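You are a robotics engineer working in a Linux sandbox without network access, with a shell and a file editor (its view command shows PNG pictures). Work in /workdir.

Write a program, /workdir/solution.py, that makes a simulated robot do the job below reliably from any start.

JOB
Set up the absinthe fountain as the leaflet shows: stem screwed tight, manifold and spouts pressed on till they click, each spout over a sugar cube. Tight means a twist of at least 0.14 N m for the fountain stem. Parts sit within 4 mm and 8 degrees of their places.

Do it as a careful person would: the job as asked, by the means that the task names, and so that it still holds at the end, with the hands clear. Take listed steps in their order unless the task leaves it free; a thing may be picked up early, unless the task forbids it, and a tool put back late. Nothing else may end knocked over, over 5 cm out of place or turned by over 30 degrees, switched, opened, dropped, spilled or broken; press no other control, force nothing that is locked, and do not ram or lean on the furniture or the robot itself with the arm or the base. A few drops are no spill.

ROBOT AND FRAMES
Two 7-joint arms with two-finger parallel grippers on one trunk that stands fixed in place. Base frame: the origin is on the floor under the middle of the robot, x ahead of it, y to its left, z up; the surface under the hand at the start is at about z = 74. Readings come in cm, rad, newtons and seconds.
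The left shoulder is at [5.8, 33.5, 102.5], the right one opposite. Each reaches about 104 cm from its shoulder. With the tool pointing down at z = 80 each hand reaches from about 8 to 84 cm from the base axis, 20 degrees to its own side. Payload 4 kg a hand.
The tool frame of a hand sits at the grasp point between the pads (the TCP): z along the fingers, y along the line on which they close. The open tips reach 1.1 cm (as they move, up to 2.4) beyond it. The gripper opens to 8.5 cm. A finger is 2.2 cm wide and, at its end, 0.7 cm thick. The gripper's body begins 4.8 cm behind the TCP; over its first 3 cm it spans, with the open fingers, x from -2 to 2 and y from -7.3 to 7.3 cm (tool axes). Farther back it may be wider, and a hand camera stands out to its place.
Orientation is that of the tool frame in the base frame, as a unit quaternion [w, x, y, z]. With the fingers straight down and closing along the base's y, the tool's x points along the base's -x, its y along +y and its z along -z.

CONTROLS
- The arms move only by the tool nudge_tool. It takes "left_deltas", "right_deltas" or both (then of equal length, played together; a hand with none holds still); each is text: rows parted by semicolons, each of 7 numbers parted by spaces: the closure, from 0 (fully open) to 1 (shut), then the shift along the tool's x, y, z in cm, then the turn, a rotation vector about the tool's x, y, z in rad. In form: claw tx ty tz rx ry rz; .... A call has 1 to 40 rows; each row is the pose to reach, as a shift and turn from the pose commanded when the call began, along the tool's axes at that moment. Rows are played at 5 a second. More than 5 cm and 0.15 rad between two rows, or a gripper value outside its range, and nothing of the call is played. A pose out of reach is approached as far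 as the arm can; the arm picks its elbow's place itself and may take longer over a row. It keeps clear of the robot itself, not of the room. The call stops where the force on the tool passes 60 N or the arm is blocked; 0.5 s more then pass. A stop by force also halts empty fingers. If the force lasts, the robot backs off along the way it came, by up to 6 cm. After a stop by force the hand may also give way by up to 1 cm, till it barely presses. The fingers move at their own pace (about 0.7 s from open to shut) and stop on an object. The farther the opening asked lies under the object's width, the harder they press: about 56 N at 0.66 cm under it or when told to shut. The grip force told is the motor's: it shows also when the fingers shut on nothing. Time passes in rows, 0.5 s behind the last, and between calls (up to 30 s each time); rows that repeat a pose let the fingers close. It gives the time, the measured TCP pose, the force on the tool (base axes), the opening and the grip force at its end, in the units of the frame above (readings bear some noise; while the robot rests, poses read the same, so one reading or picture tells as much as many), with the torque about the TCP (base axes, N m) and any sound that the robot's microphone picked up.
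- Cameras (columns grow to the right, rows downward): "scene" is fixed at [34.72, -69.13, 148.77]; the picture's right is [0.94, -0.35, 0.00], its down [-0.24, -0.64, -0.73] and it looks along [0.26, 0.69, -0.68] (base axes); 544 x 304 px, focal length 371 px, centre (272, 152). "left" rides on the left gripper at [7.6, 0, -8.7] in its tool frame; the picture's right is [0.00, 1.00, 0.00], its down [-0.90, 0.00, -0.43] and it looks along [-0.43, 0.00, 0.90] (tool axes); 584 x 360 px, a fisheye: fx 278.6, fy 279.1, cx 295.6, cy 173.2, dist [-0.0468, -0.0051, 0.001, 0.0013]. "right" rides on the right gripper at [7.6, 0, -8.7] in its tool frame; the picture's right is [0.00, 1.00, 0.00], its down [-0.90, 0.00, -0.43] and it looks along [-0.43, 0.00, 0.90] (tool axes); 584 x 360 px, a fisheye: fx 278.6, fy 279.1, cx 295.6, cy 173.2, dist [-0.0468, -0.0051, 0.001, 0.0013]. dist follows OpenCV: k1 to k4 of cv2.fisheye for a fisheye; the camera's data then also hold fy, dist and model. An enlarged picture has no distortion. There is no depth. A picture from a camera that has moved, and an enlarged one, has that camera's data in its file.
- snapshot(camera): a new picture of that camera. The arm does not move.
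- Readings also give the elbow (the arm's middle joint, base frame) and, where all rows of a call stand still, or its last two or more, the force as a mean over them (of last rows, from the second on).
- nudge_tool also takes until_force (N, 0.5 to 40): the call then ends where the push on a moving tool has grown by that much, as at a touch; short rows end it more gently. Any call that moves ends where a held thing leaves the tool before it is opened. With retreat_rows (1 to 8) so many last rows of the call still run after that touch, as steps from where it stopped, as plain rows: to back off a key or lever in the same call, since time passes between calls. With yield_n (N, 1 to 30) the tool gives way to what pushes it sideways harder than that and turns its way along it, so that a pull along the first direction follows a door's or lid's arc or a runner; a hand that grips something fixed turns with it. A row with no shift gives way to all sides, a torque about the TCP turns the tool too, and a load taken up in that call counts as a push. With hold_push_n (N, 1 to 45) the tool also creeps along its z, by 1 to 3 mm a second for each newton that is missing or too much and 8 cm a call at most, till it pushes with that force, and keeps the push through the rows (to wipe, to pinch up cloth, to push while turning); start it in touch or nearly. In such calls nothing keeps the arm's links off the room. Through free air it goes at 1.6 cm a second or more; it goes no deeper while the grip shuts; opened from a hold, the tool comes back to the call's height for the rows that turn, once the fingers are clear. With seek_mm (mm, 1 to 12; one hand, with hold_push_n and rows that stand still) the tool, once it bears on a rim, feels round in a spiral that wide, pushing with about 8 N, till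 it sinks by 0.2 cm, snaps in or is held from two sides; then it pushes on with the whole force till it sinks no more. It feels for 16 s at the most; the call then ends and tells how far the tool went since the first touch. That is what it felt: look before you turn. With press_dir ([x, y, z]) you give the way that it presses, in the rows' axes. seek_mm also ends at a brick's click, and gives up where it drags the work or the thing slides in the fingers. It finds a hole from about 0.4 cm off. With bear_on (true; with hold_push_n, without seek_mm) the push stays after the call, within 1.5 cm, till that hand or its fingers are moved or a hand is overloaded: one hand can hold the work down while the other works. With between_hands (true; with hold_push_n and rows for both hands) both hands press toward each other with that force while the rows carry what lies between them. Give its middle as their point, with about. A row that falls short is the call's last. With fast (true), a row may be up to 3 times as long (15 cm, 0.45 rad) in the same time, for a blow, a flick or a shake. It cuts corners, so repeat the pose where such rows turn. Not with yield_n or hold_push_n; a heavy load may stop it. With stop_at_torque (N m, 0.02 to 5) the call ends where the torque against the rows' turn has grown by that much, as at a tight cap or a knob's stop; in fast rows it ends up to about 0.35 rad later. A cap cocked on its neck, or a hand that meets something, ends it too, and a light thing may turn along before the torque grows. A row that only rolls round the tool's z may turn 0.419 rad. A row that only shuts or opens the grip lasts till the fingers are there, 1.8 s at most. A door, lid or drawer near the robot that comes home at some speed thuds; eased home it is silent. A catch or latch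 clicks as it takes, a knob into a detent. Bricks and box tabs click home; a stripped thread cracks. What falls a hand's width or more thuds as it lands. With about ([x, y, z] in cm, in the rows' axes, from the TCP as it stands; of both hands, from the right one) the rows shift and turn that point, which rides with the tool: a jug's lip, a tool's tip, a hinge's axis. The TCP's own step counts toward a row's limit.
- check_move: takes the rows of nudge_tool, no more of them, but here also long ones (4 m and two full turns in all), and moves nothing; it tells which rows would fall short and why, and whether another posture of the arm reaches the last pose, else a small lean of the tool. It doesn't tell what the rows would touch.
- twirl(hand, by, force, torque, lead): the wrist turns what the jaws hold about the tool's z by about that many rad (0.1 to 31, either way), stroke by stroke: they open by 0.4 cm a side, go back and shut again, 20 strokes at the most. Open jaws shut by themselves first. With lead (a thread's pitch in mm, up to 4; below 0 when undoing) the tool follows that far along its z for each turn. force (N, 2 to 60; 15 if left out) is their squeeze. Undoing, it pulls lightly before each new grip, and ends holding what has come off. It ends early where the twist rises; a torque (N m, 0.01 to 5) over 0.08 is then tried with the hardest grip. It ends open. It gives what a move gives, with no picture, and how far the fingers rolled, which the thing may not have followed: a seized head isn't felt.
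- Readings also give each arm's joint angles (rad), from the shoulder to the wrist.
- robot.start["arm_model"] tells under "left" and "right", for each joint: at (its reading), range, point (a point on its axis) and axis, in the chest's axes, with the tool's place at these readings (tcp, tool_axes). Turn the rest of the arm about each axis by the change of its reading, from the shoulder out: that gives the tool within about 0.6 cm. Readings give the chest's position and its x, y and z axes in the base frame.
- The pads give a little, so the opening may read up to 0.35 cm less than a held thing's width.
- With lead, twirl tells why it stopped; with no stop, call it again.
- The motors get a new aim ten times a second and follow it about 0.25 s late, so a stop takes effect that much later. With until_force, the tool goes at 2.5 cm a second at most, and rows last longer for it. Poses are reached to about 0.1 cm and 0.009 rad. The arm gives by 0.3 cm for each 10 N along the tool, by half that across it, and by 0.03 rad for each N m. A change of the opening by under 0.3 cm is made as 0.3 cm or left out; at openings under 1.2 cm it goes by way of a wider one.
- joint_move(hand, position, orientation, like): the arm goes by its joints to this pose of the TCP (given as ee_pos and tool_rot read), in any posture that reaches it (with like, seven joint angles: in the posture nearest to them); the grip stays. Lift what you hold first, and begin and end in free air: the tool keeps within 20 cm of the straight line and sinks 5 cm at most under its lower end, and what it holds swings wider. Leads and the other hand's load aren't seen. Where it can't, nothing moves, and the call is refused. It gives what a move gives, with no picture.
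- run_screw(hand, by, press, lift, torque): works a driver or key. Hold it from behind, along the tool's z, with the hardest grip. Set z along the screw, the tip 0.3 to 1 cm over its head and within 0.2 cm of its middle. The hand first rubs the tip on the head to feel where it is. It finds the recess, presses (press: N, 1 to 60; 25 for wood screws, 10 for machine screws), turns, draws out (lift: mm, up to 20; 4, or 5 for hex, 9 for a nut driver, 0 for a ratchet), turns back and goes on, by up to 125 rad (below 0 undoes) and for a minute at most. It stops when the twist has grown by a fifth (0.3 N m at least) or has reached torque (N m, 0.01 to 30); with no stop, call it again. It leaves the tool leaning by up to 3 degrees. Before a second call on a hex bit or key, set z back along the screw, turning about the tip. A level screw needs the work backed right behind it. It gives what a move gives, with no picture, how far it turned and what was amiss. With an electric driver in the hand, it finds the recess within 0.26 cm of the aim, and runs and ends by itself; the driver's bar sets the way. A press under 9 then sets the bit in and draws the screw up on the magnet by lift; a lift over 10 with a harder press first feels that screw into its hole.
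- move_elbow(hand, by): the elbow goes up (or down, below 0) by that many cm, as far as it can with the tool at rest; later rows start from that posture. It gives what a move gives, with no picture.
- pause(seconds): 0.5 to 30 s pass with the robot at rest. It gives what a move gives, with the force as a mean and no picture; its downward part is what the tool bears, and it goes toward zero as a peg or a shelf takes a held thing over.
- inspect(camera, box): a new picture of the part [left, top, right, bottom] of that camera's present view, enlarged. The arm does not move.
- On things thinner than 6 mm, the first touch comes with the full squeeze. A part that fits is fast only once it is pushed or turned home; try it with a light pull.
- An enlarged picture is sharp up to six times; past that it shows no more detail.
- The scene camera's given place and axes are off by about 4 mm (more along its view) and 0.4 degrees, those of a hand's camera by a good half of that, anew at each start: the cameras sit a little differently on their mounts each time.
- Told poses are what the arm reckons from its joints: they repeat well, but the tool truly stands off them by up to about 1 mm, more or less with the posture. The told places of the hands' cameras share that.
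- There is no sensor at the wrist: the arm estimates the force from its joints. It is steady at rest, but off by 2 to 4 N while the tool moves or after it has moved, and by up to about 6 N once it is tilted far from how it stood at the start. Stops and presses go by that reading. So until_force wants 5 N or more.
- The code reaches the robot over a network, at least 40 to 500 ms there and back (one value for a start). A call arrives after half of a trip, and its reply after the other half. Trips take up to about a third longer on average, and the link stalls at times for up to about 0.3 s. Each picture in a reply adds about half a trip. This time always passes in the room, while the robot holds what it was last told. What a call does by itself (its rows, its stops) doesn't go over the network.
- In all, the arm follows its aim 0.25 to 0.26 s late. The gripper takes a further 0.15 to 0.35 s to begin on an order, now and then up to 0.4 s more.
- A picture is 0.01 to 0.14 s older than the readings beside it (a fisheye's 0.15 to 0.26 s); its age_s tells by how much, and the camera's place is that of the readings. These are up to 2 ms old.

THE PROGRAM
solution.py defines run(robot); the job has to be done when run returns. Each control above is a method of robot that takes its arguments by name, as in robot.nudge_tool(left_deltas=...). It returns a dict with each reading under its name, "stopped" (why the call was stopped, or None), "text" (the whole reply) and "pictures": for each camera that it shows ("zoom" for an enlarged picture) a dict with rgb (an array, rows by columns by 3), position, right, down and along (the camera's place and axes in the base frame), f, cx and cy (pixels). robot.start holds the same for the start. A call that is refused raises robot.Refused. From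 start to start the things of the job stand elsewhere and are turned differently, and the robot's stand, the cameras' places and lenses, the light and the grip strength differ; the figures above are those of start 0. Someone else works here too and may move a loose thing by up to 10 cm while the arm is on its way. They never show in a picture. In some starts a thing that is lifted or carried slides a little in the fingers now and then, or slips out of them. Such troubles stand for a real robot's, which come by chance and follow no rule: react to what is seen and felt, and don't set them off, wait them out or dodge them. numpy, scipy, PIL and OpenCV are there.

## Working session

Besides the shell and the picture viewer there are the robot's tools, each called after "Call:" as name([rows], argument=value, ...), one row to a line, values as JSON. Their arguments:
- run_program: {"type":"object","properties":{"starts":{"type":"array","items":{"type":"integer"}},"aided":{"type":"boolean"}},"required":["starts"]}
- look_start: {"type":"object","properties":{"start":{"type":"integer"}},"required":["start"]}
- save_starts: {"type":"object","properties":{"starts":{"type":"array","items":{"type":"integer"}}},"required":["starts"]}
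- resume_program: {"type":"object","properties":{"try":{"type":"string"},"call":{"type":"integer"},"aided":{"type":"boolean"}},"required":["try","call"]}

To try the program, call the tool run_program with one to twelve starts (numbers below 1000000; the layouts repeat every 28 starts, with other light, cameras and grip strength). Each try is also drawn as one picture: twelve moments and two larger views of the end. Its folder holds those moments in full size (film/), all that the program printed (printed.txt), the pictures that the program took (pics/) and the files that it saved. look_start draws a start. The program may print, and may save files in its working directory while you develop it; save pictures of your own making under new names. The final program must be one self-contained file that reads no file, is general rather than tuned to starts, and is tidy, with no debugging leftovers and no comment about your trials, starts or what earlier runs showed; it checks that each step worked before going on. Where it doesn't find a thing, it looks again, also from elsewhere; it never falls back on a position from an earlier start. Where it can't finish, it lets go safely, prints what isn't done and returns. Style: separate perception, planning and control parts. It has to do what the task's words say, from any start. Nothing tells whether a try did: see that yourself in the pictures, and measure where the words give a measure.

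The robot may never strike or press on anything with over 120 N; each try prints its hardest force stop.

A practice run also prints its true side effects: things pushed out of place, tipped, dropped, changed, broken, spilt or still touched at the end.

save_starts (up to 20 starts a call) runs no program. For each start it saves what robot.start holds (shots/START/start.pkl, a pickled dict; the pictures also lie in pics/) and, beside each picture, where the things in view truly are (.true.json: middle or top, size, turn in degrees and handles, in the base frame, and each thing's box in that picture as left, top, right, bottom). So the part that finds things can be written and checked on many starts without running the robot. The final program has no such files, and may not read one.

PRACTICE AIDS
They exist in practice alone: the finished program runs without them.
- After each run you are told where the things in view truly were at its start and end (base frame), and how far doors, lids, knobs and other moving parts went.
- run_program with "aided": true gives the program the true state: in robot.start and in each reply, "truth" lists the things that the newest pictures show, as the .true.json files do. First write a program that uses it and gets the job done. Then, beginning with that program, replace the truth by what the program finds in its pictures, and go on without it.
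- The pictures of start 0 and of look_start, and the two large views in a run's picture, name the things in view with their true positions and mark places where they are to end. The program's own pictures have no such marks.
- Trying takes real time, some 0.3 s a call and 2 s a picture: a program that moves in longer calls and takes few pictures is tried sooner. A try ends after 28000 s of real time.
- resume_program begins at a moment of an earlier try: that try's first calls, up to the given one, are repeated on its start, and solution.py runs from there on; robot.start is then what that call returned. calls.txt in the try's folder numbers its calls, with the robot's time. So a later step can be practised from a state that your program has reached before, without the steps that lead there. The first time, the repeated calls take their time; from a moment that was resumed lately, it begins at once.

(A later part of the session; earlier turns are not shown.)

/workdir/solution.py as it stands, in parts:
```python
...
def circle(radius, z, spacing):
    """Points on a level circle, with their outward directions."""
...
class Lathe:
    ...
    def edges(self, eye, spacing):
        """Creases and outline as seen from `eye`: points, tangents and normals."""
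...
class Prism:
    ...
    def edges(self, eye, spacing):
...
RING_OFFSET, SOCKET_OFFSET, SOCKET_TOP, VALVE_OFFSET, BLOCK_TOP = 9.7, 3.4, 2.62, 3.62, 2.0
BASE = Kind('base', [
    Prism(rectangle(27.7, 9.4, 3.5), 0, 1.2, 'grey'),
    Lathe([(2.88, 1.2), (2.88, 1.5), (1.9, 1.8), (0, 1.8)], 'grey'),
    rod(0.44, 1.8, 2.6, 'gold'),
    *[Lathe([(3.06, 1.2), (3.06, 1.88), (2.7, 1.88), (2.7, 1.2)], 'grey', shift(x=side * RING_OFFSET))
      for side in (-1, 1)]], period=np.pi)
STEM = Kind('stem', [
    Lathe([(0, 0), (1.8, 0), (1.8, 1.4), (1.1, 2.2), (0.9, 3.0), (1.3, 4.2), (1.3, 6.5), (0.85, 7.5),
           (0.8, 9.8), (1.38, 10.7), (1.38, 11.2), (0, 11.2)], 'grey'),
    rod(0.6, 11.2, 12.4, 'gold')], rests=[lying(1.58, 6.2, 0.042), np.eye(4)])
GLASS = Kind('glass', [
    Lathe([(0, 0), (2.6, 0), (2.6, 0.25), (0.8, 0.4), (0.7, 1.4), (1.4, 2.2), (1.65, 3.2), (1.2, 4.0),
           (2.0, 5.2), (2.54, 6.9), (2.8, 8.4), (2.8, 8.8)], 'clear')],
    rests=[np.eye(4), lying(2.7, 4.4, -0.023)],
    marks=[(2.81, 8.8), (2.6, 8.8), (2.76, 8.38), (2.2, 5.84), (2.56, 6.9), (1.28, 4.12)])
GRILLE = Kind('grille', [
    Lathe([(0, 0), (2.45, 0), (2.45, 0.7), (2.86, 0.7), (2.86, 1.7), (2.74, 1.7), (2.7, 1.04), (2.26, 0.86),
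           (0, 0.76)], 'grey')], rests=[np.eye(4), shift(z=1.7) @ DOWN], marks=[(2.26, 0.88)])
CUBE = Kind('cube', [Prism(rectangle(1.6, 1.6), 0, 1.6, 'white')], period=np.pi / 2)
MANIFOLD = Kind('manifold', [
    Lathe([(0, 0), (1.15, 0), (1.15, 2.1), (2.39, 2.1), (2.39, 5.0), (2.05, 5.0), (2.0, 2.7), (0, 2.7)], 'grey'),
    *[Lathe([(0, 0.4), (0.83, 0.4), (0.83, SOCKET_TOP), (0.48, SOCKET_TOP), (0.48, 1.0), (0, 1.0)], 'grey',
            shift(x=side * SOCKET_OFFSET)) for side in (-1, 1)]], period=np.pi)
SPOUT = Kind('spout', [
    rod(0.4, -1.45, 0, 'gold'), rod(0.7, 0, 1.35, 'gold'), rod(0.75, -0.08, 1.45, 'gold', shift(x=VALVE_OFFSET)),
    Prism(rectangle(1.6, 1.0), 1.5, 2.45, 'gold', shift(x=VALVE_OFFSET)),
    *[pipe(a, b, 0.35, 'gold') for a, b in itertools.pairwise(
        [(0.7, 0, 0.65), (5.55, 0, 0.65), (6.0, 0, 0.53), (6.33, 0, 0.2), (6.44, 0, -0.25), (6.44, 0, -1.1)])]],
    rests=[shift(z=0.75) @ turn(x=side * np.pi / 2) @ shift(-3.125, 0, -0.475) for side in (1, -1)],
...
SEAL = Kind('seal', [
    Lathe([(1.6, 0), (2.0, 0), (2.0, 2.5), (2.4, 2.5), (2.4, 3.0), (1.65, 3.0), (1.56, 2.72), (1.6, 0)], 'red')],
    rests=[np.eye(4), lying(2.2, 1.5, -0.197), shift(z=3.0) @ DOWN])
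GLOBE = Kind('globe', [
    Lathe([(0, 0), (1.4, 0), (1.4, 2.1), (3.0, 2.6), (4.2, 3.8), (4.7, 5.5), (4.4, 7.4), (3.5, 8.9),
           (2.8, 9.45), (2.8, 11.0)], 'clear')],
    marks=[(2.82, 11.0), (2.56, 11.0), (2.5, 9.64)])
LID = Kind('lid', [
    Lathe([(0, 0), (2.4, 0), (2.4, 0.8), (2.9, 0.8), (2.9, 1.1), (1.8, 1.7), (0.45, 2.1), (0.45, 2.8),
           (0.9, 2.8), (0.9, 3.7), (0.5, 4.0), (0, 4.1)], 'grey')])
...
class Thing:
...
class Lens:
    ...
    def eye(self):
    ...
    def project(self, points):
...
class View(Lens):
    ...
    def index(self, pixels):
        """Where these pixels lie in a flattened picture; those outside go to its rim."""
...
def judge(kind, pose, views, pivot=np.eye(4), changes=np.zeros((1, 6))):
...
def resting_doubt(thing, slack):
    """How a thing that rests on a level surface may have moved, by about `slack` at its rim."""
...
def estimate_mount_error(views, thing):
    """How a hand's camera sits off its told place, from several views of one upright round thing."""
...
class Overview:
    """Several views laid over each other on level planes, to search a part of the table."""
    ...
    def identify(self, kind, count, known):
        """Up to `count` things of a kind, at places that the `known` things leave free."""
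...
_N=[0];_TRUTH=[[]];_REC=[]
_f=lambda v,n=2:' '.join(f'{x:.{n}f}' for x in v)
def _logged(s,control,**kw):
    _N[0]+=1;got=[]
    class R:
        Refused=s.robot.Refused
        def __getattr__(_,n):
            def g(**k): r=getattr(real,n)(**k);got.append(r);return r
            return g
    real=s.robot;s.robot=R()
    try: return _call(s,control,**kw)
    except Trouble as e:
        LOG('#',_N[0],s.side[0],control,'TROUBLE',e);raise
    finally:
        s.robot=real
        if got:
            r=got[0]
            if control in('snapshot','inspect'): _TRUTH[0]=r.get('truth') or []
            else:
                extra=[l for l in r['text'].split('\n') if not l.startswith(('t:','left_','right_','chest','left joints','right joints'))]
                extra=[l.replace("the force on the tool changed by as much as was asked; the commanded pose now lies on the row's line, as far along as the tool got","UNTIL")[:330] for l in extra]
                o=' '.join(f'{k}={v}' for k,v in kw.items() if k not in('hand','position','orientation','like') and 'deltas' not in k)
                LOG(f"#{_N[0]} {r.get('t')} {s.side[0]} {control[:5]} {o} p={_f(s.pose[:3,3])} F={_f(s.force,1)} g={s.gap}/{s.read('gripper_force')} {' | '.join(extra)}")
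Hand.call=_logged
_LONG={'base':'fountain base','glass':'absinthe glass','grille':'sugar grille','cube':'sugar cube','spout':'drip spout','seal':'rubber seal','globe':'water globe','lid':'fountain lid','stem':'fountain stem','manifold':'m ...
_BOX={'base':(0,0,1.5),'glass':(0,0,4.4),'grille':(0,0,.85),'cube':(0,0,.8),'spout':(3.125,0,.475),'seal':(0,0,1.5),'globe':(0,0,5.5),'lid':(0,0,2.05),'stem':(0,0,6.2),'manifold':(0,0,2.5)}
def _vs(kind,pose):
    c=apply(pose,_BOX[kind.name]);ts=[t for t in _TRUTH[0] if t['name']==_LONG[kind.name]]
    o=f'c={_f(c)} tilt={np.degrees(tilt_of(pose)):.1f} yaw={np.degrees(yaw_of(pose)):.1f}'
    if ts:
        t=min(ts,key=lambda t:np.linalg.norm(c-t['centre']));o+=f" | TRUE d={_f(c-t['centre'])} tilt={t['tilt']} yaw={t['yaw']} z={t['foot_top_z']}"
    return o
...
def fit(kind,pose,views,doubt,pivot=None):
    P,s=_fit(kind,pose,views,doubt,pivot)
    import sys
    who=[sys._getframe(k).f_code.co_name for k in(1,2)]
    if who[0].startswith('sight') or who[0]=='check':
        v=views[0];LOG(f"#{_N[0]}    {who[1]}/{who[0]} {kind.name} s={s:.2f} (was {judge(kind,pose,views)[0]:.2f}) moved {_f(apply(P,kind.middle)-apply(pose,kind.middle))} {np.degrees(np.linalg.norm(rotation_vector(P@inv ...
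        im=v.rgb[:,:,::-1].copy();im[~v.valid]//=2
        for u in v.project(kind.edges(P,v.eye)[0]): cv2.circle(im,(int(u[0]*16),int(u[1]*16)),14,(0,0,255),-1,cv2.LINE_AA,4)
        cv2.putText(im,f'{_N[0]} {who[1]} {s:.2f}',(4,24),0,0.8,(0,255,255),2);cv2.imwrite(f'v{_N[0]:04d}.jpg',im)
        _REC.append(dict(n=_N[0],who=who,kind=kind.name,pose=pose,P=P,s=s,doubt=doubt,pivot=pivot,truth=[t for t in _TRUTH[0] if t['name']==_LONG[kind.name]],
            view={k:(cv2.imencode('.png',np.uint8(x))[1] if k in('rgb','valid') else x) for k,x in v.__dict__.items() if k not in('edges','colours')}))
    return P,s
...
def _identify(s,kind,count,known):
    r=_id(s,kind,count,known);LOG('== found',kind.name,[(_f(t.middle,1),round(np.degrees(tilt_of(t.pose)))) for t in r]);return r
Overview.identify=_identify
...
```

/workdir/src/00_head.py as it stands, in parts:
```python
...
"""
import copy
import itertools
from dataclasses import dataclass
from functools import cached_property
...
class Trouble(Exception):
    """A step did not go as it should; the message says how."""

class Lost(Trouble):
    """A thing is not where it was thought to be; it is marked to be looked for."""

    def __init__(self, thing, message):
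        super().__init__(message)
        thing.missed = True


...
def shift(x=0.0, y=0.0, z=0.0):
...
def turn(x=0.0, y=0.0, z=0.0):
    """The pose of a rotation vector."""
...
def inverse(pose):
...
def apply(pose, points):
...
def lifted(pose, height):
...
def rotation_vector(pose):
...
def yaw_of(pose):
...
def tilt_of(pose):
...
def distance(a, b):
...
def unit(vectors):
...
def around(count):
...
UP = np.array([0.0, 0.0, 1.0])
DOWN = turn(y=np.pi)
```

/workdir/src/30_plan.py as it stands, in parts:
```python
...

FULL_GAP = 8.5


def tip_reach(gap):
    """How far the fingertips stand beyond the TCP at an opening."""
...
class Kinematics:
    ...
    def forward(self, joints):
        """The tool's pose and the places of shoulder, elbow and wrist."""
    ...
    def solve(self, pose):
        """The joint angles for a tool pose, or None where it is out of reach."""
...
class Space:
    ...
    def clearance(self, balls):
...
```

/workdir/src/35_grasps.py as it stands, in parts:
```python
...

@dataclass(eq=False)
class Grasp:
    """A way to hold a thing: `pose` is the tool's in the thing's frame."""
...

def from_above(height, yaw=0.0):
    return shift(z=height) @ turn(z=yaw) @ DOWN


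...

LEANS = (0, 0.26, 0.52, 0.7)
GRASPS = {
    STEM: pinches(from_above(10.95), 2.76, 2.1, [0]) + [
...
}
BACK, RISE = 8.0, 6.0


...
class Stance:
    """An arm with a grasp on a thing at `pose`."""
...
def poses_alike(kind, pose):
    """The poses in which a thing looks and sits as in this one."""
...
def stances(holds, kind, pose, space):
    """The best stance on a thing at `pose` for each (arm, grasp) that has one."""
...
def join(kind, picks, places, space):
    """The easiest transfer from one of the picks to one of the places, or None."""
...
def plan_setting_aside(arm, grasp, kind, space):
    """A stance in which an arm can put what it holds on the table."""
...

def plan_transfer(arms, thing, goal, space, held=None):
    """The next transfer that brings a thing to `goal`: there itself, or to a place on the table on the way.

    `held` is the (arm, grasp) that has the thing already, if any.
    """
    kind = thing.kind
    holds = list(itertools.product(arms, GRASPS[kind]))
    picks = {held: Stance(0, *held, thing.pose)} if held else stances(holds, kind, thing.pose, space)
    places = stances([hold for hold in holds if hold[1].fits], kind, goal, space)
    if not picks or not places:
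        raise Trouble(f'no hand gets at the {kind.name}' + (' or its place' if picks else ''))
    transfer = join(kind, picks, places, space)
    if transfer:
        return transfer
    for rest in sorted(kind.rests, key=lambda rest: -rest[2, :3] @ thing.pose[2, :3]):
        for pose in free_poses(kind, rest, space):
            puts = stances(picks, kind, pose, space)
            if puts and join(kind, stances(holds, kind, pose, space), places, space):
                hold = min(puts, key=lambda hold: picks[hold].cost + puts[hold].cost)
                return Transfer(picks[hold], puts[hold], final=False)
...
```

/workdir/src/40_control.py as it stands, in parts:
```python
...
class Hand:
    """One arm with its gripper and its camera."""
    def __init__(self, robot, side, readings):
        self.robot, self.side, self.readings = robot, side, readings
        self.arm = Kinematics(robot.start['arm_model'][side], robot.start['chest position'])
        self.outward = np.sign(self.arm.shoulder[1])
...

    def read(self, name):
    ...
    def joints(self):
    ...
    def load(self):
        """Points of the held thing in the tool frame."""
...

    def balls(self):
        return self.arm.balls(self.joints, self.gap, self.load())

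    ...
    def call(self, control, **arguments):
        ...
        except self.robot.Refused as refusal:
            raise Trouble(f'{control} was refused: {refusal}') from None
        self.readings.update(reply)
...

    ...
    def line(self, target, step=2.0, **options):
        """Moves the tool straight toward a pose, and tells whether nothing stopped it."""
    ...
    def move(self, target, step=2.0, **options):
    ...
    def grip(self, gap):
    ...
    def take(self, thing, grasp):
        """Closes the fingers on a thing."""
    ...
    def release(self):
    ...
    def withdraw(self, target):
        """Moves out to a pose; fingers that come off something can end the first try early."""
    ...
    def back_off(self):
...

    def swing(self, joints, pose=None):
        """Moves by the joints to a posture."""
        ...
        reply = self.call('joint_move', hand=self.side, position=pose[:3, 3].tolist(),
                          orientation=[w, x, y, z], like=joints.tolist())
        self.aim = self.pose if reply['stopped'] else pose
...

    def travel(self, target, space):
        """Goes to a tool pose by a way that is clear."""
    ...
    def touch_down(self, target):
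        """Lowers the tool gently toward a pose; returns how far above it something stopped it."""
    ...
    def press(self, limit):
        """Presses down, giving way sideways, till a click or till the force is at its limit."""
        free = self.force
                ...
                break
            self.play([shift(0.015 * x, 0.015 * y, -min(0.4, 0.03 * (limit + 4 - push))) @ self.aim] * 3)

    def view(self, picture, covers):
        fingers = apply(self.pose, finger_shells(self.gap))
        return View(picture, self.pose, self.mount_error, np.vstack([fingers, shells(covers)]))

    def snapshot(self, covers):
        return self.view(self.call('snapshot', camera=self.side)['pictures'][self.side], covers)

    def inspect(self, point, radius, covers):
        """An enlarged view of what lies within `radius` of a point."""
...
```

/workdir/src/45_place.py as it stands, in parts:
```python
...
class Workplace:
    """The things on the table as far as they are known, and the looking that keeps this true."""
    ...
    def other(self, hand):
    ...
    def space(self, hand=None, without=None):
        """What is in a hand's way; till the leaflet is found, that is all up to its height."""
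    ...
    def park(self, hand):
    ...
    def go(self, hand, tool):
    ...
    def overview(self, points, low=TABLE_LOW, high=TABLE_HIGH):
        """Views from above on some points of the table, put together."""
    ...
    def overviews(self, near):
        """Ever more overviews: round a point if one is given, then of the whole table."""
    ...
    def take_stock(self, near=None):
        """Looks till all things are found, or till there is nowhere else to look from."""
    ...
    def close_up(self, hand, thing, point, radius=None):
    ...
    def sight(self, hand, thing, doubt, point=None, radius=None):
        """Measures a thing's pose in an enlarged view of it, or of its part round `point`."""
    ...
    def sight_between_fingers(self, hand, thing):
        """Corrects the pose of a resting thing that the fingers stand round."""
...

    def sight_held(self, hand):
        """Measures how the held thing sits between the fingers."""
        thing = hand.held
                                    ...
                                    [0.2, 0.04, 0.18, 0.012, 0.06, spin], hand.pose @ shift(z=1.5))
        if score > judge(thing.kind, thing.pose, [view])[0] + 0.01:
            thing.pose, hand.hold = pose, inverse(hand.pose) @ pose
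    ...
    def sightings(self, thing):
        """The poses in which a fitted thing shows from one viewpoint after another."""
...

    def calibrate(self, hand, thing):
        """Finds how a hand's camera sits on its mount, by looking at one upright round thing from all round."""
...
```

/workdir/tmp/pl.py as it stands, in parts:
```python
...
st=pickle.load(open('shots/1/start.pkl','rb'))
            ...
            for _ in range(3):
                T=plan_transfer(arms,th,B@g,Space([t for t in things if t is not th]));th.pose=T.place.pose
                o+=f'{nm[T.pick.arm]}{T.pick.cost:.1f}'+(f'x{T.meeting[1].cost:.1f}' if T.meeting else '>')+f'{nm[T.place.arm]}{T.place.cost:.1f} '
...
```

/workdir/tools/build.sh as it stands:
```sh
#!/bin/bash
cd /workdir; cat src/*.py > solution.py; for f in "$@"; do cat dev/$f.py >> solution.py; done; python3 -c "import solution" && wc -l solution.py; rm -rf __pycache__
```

```bash
cd /workdir; cat > src/50_job.py <<'E'
# ------------------------------------------------------------------ the job

@dataclass(eq=False)
class Seat:
    """Where a part belongs: at `place` on the part of the seat `support`.

    Put on lightly it stands `proud` above that; put on off centre, `rim` above it.
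    The seat's `thing` is `firm` once it needs no more pressing, and `done` once it is seen to sit.
    """
    kind: Kind
    support: 'Seat'
    place: np.ndarray
    rim: float
    proud: float = 0.0
    thing: Thing = None
    firm: bool = False
    done: bool = False

    @property
    def goal(self):
        """The part's pose: on its support as that was last seen, and square with the base."""
        if self.support is None:
            return self.thing.pose
        pose = self.support.goal @ self.place
        pose[:3, 3] = apply(self.support.thing.pose, self.place[:3, 3])
        return pose

    def holds(self, pose):
        """Whether a part seen at this pose sits in the seat."""
        off = inverse(self.goal) @ pose
        x, y, z = apply(off, self.kind.middle) - self.kind.middle
        return (np.hypot(x, y) < (0.28 if self.kind is CUBE else 0.4) and abs(z) < min(0.4, self.rim / 2)
                and tilt_of(off) < 0.09 and (self.kind is CUBE or abs(yaw_of(off)) < 0.12))


def leaflet_steps(base):
    """The seats in the order in which the leaflet fills them."""
    stem = Seat(STEM, base, shift(z=1.8), 1.2, 0.4)
    glasses = [Seat(GLASS, base, shift(side * RING_OFFSET, 0, 1.2), 0.6) for side in (1, -1)]
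    grilles = [Seat(GRILLE, glass, shift(z=8.1), 0.7) for glass in glasses]
    cubes = [Seat(CUBE, grille, shift(z=0.75), 0.9) for grille in grilles]
    manifold = Seat(MANIFOLD, stem, shift(z=11.05), 1.35, 0.15)
    socket = shift(SOCKET_OFFSET, 0, SOCKET_TOP + 0.05)
    spouts = [Seat(SPOUT, manifold, turn(z=yaw) @ socket, 1.45, 0.2) for yaw in (0, np.pi)]
    seal = Seat(SEAL, manifold, shift(z=2.55), 2.45, 0.5)
    globe = Seat(GLOBE, seal, shift(z=1.25), 1.75)
    lid = Seat(LID, globe, shift(z=10.2), 0.8)
    return [stem, *glasses, *grilles, *cubes, manifold, *spouts, seal, globe, lid]


SEARCH_OFFSETS = [(0, 0), (0, 0)] + [
    radius * np.array([np.cos(angle), np.sin(angle)]) for radius, count in ((0.13, 6), (0.26, 12))
    for angle in sorted(around(count), key=lambda angle: round(abs(np.sin(angle)), 2))]
TIGHTENING_TORQUE, THREAD_LEAD = 0.25, 1.25
PRESS_LIMITS = {MANIFOLD: 56, SPOUT: 45, SEAL: 28}
PRESS_THROUGH_GRIP = 26
MOST_SETBACKS = 6


class Job:
    def __init__(self, robot):
        readings = dict(robot.start)
        self.hands = [Hand(robot, side, readings) for side in ('left', 'right')]
        self.by_arm = {hand.arm: hand for hand in self.hands}
        self.place = Workplace(self.hands)
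        self.base = Seat(BASE, None, np.eye(4), 0)
        self.seats = leaflet_steps(self.base)
        self.misgivings = Counter()

    # Moving parts about

    def close_in(self, hand, thing, grasp):
        tool = thing.pose @ grasp.pose
        hand.move(tool @ shift(z=-0.6 * BACK))
        if not hand.line(tool, step=0.5, until_force=9) and distance(hand.pose, tool) > 0.2:
            raise Lost(thing, f'the {hand.side} hand met something on its way to the {thing.kind.name}')

    def pick(self, hand, thing, stance):
        thing.pose, grasp = stance.pose, stance.grasp
        hand.grip(grasp.opening)
        self.place.go(hand, stance.tool @ shift(z=-BACK))
        thing.pose = self.place.sight(hand, thing, resting_doubt(thing, 0.45))
        self.close_in(hand, thing, grasp)
        self.place.sight_between_fingers(hand, thing)
        hand.take(thing, grasp)
        self.place.sight_between_fingers(hand, thing)
        hand.hold = inverse(hand.pose) @ thing.pose
        hand.move(lifted(hand.aim, RISE), step=1.5)

    def put_down(self, hand, stance):
        """Sets the held thing down on the table."""
        self.place.go(hand, lifted(hand.tool_for(stance.pose), RISE))
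        self.place.sight_held(hand)
        tool = hand.tool_for(stance.pose)
        hand.move(lifted(tool, 1.0))
        hand.touch_down(lifted(tool, -0.15))
        hand.held.pose = stance.pose
        hand.release()
        hand.back_off()

    def hand_over(self, give, take):
        giver, taker = self.by_arm[give.arm], self.by_arm[take.arm]
        thing = giver.held
        self.place.go(giver, giver.tool_for(give.pose))
        self.place.sight_held(giver)
        giver.move(giver.tool_for(give.pose))
        taker.grip(take.grasp.opening)
        taker.travel(take.tool @ shift(z=-BACK), self.place.space(taker))
        offered = Thing(thing.kind, thing.pose @ inverse(give.pose) @ take.pose)
        offered.pose = self.place.sight_offered(taker, offered)
        self.close_in(taker, offered, take.grasp)
        taker.take(offered, take.grasp)
        taker.held = thing
        giver.release()
        giver.back_off()
        self.place.sight_held(taker)
        self.place.park(giver)
        return taker

    def bring(self, seat):
        """Gets a part into a hand that can fit it; returns the hand and its stance at the seat."""
        thing = min(self.place.loose(seat.kind), key=lambda thing: distance(thing.pose, seat.goal), default=None)
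        if thing is None:
            self.place.take_stock()
            raise Trouble(f'a {seat.kind.name} had to be looked for again')
        for _ in range(3):
            transfer = plan_transfer(list(self.by_arm), thing, seat.goal, self.place.space(without=thing), self.misgivings)
            self.misgivings.update({(stance.arm, stance.grasp) for stance in (transfer.pick, transfer.place)})
            hand = self.by_arm[transfer.pick.arm]
            self.pick(hand, thing, transfer.pick)
            if transfer.meeting:
                hand = self.hand_over(*transfer.meeting)
            if transfer.final:
                return hand, transfer.place
            self.put_down(hand, transfer.place)
        raise Trouble(f'the {thing.kind.name} does not get to its place')

    # Fitting

    def move_base(self, pose):
        change = pose @ inverse(self.base.thing.pose)
        for thing in self.place.things:
            if thing.fitted:
                thing.pose = change @ thing.pose

    def sight_support(self, hand, seat, tool):
        """Looks past the held part at what it is to be put on."""
        place, support, point = self.place, seat.support.thing, seat.goal[:3, 3]
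        place.go(hand, plan_lookout(hand.arm, tool, point, place.space(hand), hand.gap, hand.load()))
        if seat.kind in (STEM, MANIFOLD):
            self.move_base(place.sight(hand, self.base.thing, [0.35, 0.35, 0, 0, 0, 0.02]))
        if support.kind is BASE:
            self.move_base(place.sight(hand, support, [0.25, 0.25, 0, 0, 0, 0], point, 6.5))
        else:
            support.pose = place.sight(hand, support, resting_doubt(support, 0.2), support.top, 5.5)

    def snap_in(self, hand):
        """Pushes the held part home, and tells whether it clicked or at least withstands a light pull."""
        hand.press(PRESS_THROUGH_GRIP)
        return hand.clicked or not hand.line(lifted(hand.aim, 1.0), step=0.15, until_force=8)

    def insert(self, hand, seat, spin):
        """Lowers the held part into its seat; where it lands on the rim, tries again close by."""
        hand.move(lifted(hand.tool_for(seat.goal @ spin), RISE))
        hand.clicked = False
        for tries, offset in enumerate(SEARCH_OFFSETS):
            self.place.sight_held(hand, 0.04 if tries else 0.01)
            tool = hand.tool_for(seat.goal @ spin)
            tool[:2, 3] += turn(z=yaw_of(tool))[:2, :2] @ offset
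            hand.move(lifted(tool, seat.rim + 0.6), step=1.0)
            height = hand.touch_down(lifted(tool, -0.2)) - 0.2
            if height < (seat.proud + seat.rim) / 2 and (seat.kind is not SPOUT or self.snap_in(hand)):
                return
            hand.move(lifted(tool, seat.rim + 0.6))
        raise Trouble(f'the {seat.kind.name} does not go into its place')

    def screw(self, hand, seat, tool):
        """Turns the stem down its thread till it is tight."""
        hand.move(lifted(tool, seat.proud), step=0.5)
        for _ in range(3):
            if hand.twirl(TIGHTENING_TORQUE, THREAD_LEAD):
                return True
        return False

    def put_on(self, seat):
        hand, stance = self.bring(seat)
        thing, spin = hand.held, inverse(seat.goal) @ stance.pose
        self.sight_support(hand, seat, stance.tool)
        self.insert(hand, seat, spin)
        hand.release()
        thing.pose = seat.goal
        if seat.kind is STEM and not self.screw(hand, seat, seat.goal @ spin @ stance.grasp.pose):
            thing.pose = lifted(seat.goal, seat.proud)
            raise Trouble('the stem does not get tight')
        thing.fitted, seat.thing, seat.firm = True, thing, hand.clicked or seat.kind not in PRESS_LIMITS
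        hand.back_off()

    def press_home(self, seat):
        """Presses a part home with the fingertips."""
        thing = seat.thing
        options = stances(itertools.product(self.by_arm, TOUCHES[seat.kind]), seat.kind, thing.pose,
                          self.place.space(without=thing))
        if not options:
            raise Trouble(f'no hand can press on the {seat.kind.name}')
        hold, stance = min(options.items(), key=lambda option: option[1].cost + self.misgivings[option[0]]
                           + 0.02 * distance(self.by_arm[option[1].arm].pose, option[1].tool))
        self.misgivings[hold] += 1
        hand = self.by_arm[stance.arm]
        hand.grip(stance.grasp.opening)
        self.place.go(hand, lifted(stance.tool, RISE))
        x, y, _ = (self.place.sight(hand, thing, [0.2, 0.2, 0.15, 0, 0, 0]) - thing.pose)[:3, 3]
        hand.move(shift(x, y, 1.0 + seat.proud) @ stance.tool)
        hand.clicked = False
        hand.press(PRESS_LIMITS[seat.kind])
        seat.firm = hand.clicked or seat.kind is SEAL
        hand.withdraw(lifted(hand.aim, RISE))

    def vacate(self, seat):
        """Takes it that a seat's part, and all that stood on it, is loose again."""
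        for above in self.seats:
            if above.support is seat and above.thing:
                above.thing.missed = True
                self.vacate(above)
        seat.thing.fitted, seat.thing, seat.firm, seat.done = False, None, False, False

    def verify(self, seat):
        """Makes sure by sight that a part sits in its place."""
        thing, pose = seat.thing, None
        for pose in self.place.sightings(thing):
            if seat.holds(pose):
                return
        if pose is None:
            raise Lost(thing, f'the {thing.kind.name} does not show in its place')
        self.vacate(seat)
        thing.pose = pose
        raise Trouble(f'the {thing.kind.name} does not sit as it should')

    def fill(self, seat):
        if seat.thing is None:
            self.put_on(seat)
        for _ in range(3):
            if not seat.firm:
                self.press_home(seat)
        self.verify(seat)
        seat.done = True
        self.misgivings.clear()

    # Getting ready, at the start and after a setback

    def get_clear(self, hand):
        """Takes a hand away from what it is close to, and opens it if it is empty."""
        if self.place.space(hand).clearance(hand.balls()) < 2.5:
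            hand.withdraw(lifted(hand.aim, RISE) if hand.held else hand.aim @ shift(z=-BACK))

    def set_aside(self, hand):
        self.put_down(hand, plan_setting_aside(hand.arm, hand.grasp, hand.held.kind, self.place.space()))

    def find_fountain(self):
        """Looks again for the base, and for the parts on it that were missed."""
        base = self.base.thing
        loose = [thing for thing in self.place.things if not thing.fitted and not thing.missed]
        found = next((thing for overview in self.place.overviews(base.middle)
                      for thing in overview.identify(BASE, 1, loose)), None)
        if found is None:
            raise Trouble('the base is not to be found')
        self.move_base(max(poses_alike(BASE, found.pose), key=lambda pose: pose[:3, 0] @ base.pose[:3, 0]))
        base.missed = False
        for seat in self.seats:
            if seat.thing and seat.thing.missed:
                if next(self.place.sightings(seat.thing), None) is None:
                    self.vacate(seat)
                else:
                    seat.thing.missed = False

    def get_ready(self):
        """Sees to it that the hands are clear and empty, all things are known and the cameras are calibrated."""
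        place = self.place
        for hand in sorted(self.hands, key=lambda hand: hand.held is not None):
            self.get_clear(hand)
            if hand.held is None:
                hand.grip(FULL_GAP)
        if any(thing.missed and thing.fitted for thing in place.things):
            self.find_fountain()
        missed = [thing for thing in place.things if thing.missed]
        place.things = [thing for thing in place.things if not thing.missed]
        if missed or self.base.thing is None:
            place.take_stock(missed[0].middle if missed else None)
        for hand in self.hands:
            if hand.held:
                self.set_aside(hand)
        if self.base.thing is None:
            if not place.loose(BASE):
                raise Trouble('the base is not to be found')
            self.base.thing = place.loose(BASE)[0]
            self.base.thing.fitted = True
        for hand in self.hands:
            if not hand.calibrated:
                place.calibrate(hand, self.misgivings)

    # The whole

    def work(self):
        """Fills the seats that are open, and at last looks over all that carries nothing."""
        self.get_ready()
        for seat in self.seats:
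            if not seat.done:
                self.fill(seat)
        for seat in self.seats:
            if seat.kind in (CUBE, SPOUT):
                self.verify(seat)

    def finish(self):
        for hand in sorted(self.hands, key=lambda hand: hand.held is not None):
            with contextlib.suppress(Trouble):
                self.get_clear(hand)
                if hand.held:
                    self.set_aside(hand)
                self.place.park(hand)
        for seat in self.seats:
            if not seat.done:
                print(f'Not done: a {seat.kind.name} is not in its place.')
            elif not seat.firm:
                print(f'Not done: a {seat.kind.name} is in its place but did not click.')

    def run(self):
        setbacks = Counter()
        try:
            while max(setbacks.values(), default=0) < MOST_SETBACKS:
                try:
                    self.work()
                    break
                except Trouble as trouble:
                    print(f'Setback: {trouble}.')
                    setbacks[sum(seat.done for seat in self.seats)] += 1
        finally:
            self.finish()


def run(robot):
    Job(robot).run()
E
python3 - <<'E'
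p='/workdir/src/00_head.py';s=open(p).read()
s=s.replace("import copy\nimport itertools\n","import contextlib\nimport copy\nimport itertools\nfrom collections import Counter\n")
s=s.replace('''class Lost(Trouble):''','''class Refusal(Trouble):
    """The robot would not begin a move."""


class Lost(Trouble):''')
open(p,'w').write(s)

p='/workdir/src/35_grasps.py';s=open(p).read()
s=s.replace('''@dataclass(eq=False)
class Grasp:''','''def plan_lookout(arm, tool, point, space, gap, load):
    """A pose near `tool` from which the camera sees `point` past the load."""
    outward, axis = unit(tool[:3, 0] * [1, 1, 0]), shift(*point)
    for aside, rise, yaw in itertools.product((6, 3, 0), (RISE, RISE + 4), (0, 0.6, -0.6)):
        lookout = axis @ turn(z=yaw) @ shift(*rise * UP - aside * outward) @ inverse(axis) @ tool
        posture = arm.solve(lookout)
        if posture is not None and space.clearance(arm.balls(posture, gap, load)) > 2:
            return lookout
    return lifted(tool, RISE)


@dataclass(eq=False)
class Grasp:''')
s=s.replace('''def from_above(''','''def touches(frames, gap):
    """Ways to set the fingertips, `gap` apart, on the origin of each frame; leaning, they touch with their corners."""
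    return [Grasp(frame @ turn(y=pitch) @ shift(1.1 * bool(pitch), 0, -tip_reach(gap)), gap, 0, gap, 5 * pitch, True)
            for frame in frames for pitch in LEANS[:3]]


def from_above(''')
s=s.replace("LEANS = (0, 0.26, 0.52, 0.7)\n","")
s=s.replace("BACK, RISE = 8.0, 6.0\n","""TOUCHES = {
    MANIFOLD: touches([from_above(5.0, yaw) for yaw in around(12)[:6]], 3.75),
    SPOUT: touches([shift(x=0.45) @ from_above(1.35, yaw) for yaw in (0, np.pi)], 0.0),
    SEAL: touches([from_above(3.0)], 3.4),
}
""")
s=s.replace("def plan_transfer(arms, thing, goal, space, held=None):","def plan_transfer(arms, thing, goal, space, misgivings):")
s=s.replace("    `held` is the (arm, grasp) that has the thing already, if any.\n","    `misgivings` counts how often each (arm, grasp) has been tried in vain.\n")
s=s.replace("    picks = {held: Stance(0, *held, thing.pose)} if held else stances(holds, kind, thing.pose, space)\n","    picks = stances(holds, kind, thing.pose, space)\n")
s=s.replace("    transfer = join(kind, picks, places, space)\n","""    for hold, stance in [*picks.items(), *places.items()]:
        stance.cost += 0.4 * misgivings[hold] ** 2
    transfer = join(kind, picks, places, space)
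""")
open(p,'w').write(s)

p='/workdir/src/30_plan.py';s=open(p).read()
s=s.replace("FULL_GAP = 8.5\n","FULL_GAP = 8.5\nBACK, RISE = 8.0, 6.0\nLEANS = (0, 0.26, 0.52, 0.7)\n")
open(p,'w').write(s)

p='/workdir/src/40_control.py';s=open(p).read()
s=s.replace("raise Trouble(f'{control} was refused","raise Refusal(f'{control} was refused")
s=s.replace('''    def balls(self):''','''    def tool_for(self, pose):
        """The tool pose that puts the held thing at `pose`."""
        return pose @ inverse(self.hold)

    def balls(self):''')
a=s.index('    def swing(self');b=s.index('    def travel(self')
s=s[:a]+'''    def swing(self, joints, pose=None, splits=2):
        """Moves by the joints to a posture; a move that is refused is split in two."""
        pose = self.arm.forward(joints)[0] if pose is None else pose
        x, y, z, w = Rotation.from_matrix(pose[:3, :3]).as_quat().tolist()
        try:
            reply = self.call('joint_move', hand=self.side, position=pose[:3, 3].tolist(),
                              orientation=[w, x, y, z], like=joints.tolist())
        except Refusal:
            if not splits:
                raise
            self.swing((self.joints + joints) / 2, None, splits - 1)
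            self.swing(joints, pose, splits - 1)
            return
        self.aim = self.pose if reply['stopped'] else pose
        if reply['stopped']:
            raise Trouble(f'the {self.side} arm was stopped on its way: {reply["stopped"]}')

'''+s[b:]
s=s.replace('''@ self.aim] * 3)

''','''@ self.aim] * 3)
        self.line(self.pose, step=0.4)

    def twirl(self, torque, lead):
        """Turns what stands between the fingers for some strokes, and tells whether the twist rose to `torque`."""
        reply = self.call('twirl', hand=self.side, by=25, force=20, torque=torque, lead=lead)
        self.aim = self.pose
        return 'rose to the torque' in str(reply['stopped'])

''')
s=s.replace('''"""Presses down, giving way sideways, till a click or till the force is at its limit."""''','''"""Presses down, giving way sideways, till a click or till the force is at its limit; then eases off."""''')
open(p,'w').write(s)

p='/workdir/src/45_place.py';s=open(p).read()
s=s.replace('''    def sight_held(self, hand):
        """Measures how the held thing sits between the fingers."""''','''    def sight_offered(self, hand, thing):
        """Measures the pose of what the other hand holds out."""
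        pose, score = fit_sparingly(thing.kind, thing.pose, [self.close_up(hand, thing, thing.middle)],
                                    [0.25, 0.25, 0, 0, 0, 0], [0.3, 0.3, 0.2, 0.03, 0.03, 0], shift(*thing.middle))
        if score < thing.kind.least_score:
            raise Trouble(f'the {thing.kind.name} does not show where it is held out')
        return pose

    def sight_held(self, hand, gain=0.01):
        """Measures how the held thing sits between the fingers; a new pose must fit better by `gain`."""''')
s=s.replace("[view])[0] + 0.01:","[view])[0] + gain:")
a=s.index('    def calibrate(self');
s=s[:a]+'''    def calibrate(self, hand, misgivings):
        """Finds how a hand's camera sits on its mount, by looking at one upright round thing from all round."""
        def awkwardness(thing):
            return abs(np.hypot(*(thing.middle - hand.arm.shoulder)[:2]) - 48) + 50 * misgivings[thing.kind]

        thing = min((thing for kind in (GRILLE, SEAL, LID, MANIFOLD) for thing in self.loose(kind)
                     if tilt_of(thing.pose) < 0.1), key=awkwardness, default=None)
        if thing is None:
            raise Trouble('there is nothing to calibrate the cameras on')
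        misgivings[thing.kind] += 1
        x, y, _ = thing.top - hand.arm.shoulder
        hand.mount_error, views = np.eye(4), []
        self.park(self.other(hand))
        for k, (back, aside) in enumerate([(9, 0), (23, 7), (9, 0), (23, -7)] * 2):
            for more in (0, 4, 8):
                yaw = np.arctan2(y, x) + hand.outward * (0.4 + k * np.pi / 4)
                tool = shift(*thing.top) @ turn(z=yaw) @ DOWN @ shift(0, aside, -back - more)
                posture = hand.arm.solve(tool)
                if posture is not None and self.space(hand).clearance(hand.arm.balls(posture, hand.gap)) > 2:
                    self.go(hand, tool)
                    views.append(self.close_up(hand, thing, thing.middle))
                    break
        hand.mount_error, hand.calibrated = estimate_mount_error(views, thing), True
        misgivings.clear()


'''
open(p,'w').write(s)
E
cat > dev/debug.py <<'E'

# ---- dev only: logging
import time as _time, pickle as _pickle, traceback as _tb, sys as _sys
np.set_printoptions(precision=2,suppress=True,linewidth=200)
def LOG(*a):
    with open('log.txt','a') as f: f.write(' '.join(map(str,a))+'\n')
_print=print
def print(*a): LOG('!!',*a);_print(*a)
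_call=Hand.call
_N=[0];_TRUTH=[[]];_REC=[]
_f=lambda v,n=2:' '.join(f'{x:.{n}f}' for x in v)
def _logged(s,control,**kw):
    _N[0]+=1;got=[]
    class R:
        Refused=s.robot.Refused
        def __getattr__(_,n):
            def g(**k): r=getattr(real,n)(**k);got.append(r);return r
            return g
    real=s.robot;s.robot=R()
    try: return _call(s,control,**kw)
    except Trouble as e:
        LOG('#'+str(_N[0]),s.side[0],control,'TROUBLE',e);raise
    finally:
        s.robot=real
        if got:
            r=got[0]
            if control in('snapshot','inspect'):
                _TRUTH[0]=r.get('truth') or []
                if r.get('heard'): LOG(f"#{_N[0]} {control} heard: {r['heard']}")
            else:
                extra=[l for l in r['text'].split('\n') if not l.startswith(('t:','left_','right_','chest','left joints','right joints'))]
                extra=[l.replace("the force on the tool changed by as much as was asked; the commanded pose now lies on the row's line, as far along as the tool got","UNTIL")[:330] for l in extra]
                o=' '.join(f'{k}={v}' for k,v in kw.items() if k not in('hand','position','orientation','like') and 'deltas' not in k)
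                LOG(f"#{_N[0]} {r.get('t')} {s.side[0]} {control[:5]} {o} p={_f(s.pose[:3,3])} F={_f(s.force,1)} g={s.gap}/{s.read('gripper_force')} {' | '.join(extra)}")
Hand.call=_logged
_LONG={'base':'fountain base','glass':'absinthe glass','grille':'sugar grille','cube':'sugar cube','spout':'drip spout','seal':'rubber seal','globe':'water globe','lid':'fountain lid','stem':'fountain stem','manifold':'manifold'}
_BOX={'base':(0,0,1.5),'glass':(0,0,4.4),'grille':(0,0,.85),'cube':(0,0,.8),'spout':(3.125,0,.475),'seal':(0,0,1.5),'globe':(0,0,5.5),'lid':(0,0,2.05),'stem':(0,0,6.2),'manifold':(0,0,2.5)}
def _vs(kind,pose):
    c=apply(pose,_BOX[kind.name]);ts=[t for t in _TRUTH[0] if t['name']==_LONG[kind.name]]
    o=f'c={_f(c)} tilt={np.degrees(tilt_of(pose)):.1f} yaw={np.degrees(yaw_of(pose)):.1f}'
    if ts:
        t=min(ts,key=lambda t:np.linalg.norm(c-t['centre']));o+=f" | TRUE d={_f(c-t['centre'])} tilt={t['tilt']} yaw={t['yaw']} z={t['foot_top_z']}"
    return o
def _note(kind,pose,P,s,v,doubt,pivot,who,extra=''):
    LOG(f"#{_N[0]}    {who[1]}/{who[0]} {kind.name} s={s:.2f} (was {judge(kind,pose,[v])[0]:.2f}{extra}) moved {_f(apply(P,kind.middle)-apply(pose,kind.middle))} {np.degrees(np.linalg.norm(rotation_vector(P@inverse(pose)))):.1f}deg",_vs(kind,P))
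    im=v.rgb[:,:,::-1].copy();im[~v.valid]//=2
    for u in v.project(kind.edges(P,v.eye)[0]): cv2.circle(im,(int(u[0]*16),int(u[1]*16)),14,(0,0,255),-1,cv2.LINE_AA,4)
    cv2.putText(im,f'{_N[0]} {who[1]} {s:.2f}',(4,24),0,0.8,(0,255,255),2);cv2.imwrite(f'v{_N[0]:04d}.jpg',im)
    _REC.append(dict(n=_N[0],who=who,kind=kind.name,pose=pose,P=P,s=s,doubt=doubt,pivot=pivot,truth=[t for t in _TRUTH[0] if t['name']==_LONG[kind.name]],
        view={k:(cv2.imencode('.png',np.uint8(x))[1] if k in('rgb','valid') else x) for k,x in v.__dict__.items() if k not in('edges','colours')}))
_fit=fit;_LAST=[]
def fit(kind,pose,views,doubt,pivot=None):
    P,s=_fit(kind,pose,views,doubt,pivot);_LAST[:]=_LAST[-1:]+[s]
    who=[_sys._getframe(k).f_code.co_name for k in(1,2)]
    if who[0].startswith('sight'): _note(kind,pose,P,s,views[0],doubt,pivot,who)
    return P,s
_fs=fit_sparingly
def fit_sparingly(kind,pose,views,usual,unusual,pivot):
    P,s=_fs(kind,pose,views,usual,unusual,pivot)
    _note(kind,pose,P,s,views[0],(usual,unusual),pivot,[_sys._getframe(k).f_code.co_name for k in(1,2)],f' {_LAST[0]:.2f}/{_LAST[1]:.2f}')
    return P,s
_pt=plan_transfer
def plan_transfer(arms,thing,*a,**k):
    T=_pt(arms,thing,*a,**k);nm=lambda st:'LR'[int(st.arm.shoulder[1]<0)]+f'{st.cost:.1f} w{st.grasp.width} tilt {180-np.degrees(tilt_of(st.tool)):.0f}'
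    LOG('== plan',thing.kind.name,_f(thing.middle,1),nm(T.pick),'meet' if T.meeting else '>',nm(T.place),'final' if T.final else 'relay',_f(T.place.pose[:3,3],1));return T
_id=Overview.identify
def _identify(s,kind,count,known):
    r=_id(s,kind,count,known);LOG('== found',kind.name,[(_f(t.middle,1),round(np.degrees(tilt_of(t.pose)))) for t in r]);return r
Overview.identify=_identify
_run=run
def run(robot):
    t=_time.time()
    try: _run(robot)
    except Exception: LOG(_tb.format_exc());_print(_tb.format_exc()[-600:])
    LOG('== real',round(_time.time()-t),'calls',_N[0]);_pickle.dump(_REC,open('rec.pkl','wb'))
E
cat > dev/short.py <<'E'

# ---- dev only: leave out glasses, grilles and cubes
_ls=leaflet_steps
def leaflet_steps(base): return [s for s in _ls(base) if s.kind not in (GLASS,GRILLE,CUBE)]
E
sed -i 's/Space(\[t for t in things if t is not th\]))/Space([t for t in things if t is not th]),Counter())/' tmp/pl.py
tools/build.sh debug short; python3 -m pyflakes solution.py 2>&1 | head; python3 tmp/pl.py 2 | sed 's/|gla.*|man/|man/'
```

```text
1830 solution.py
python3.13: No module named pyflakes
_start2 [46.9 18.4] 5: ste L0.1x0.0R0.0 |man L0.0>L0.0 |spo L3.9>L2.2 R0.1x2.1L1.7 |spo L0.1x1.7R2.0 |sea L0.0>L1.9 |glo R0.8>R0.8 |lid L0.8>L0.8 |
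```

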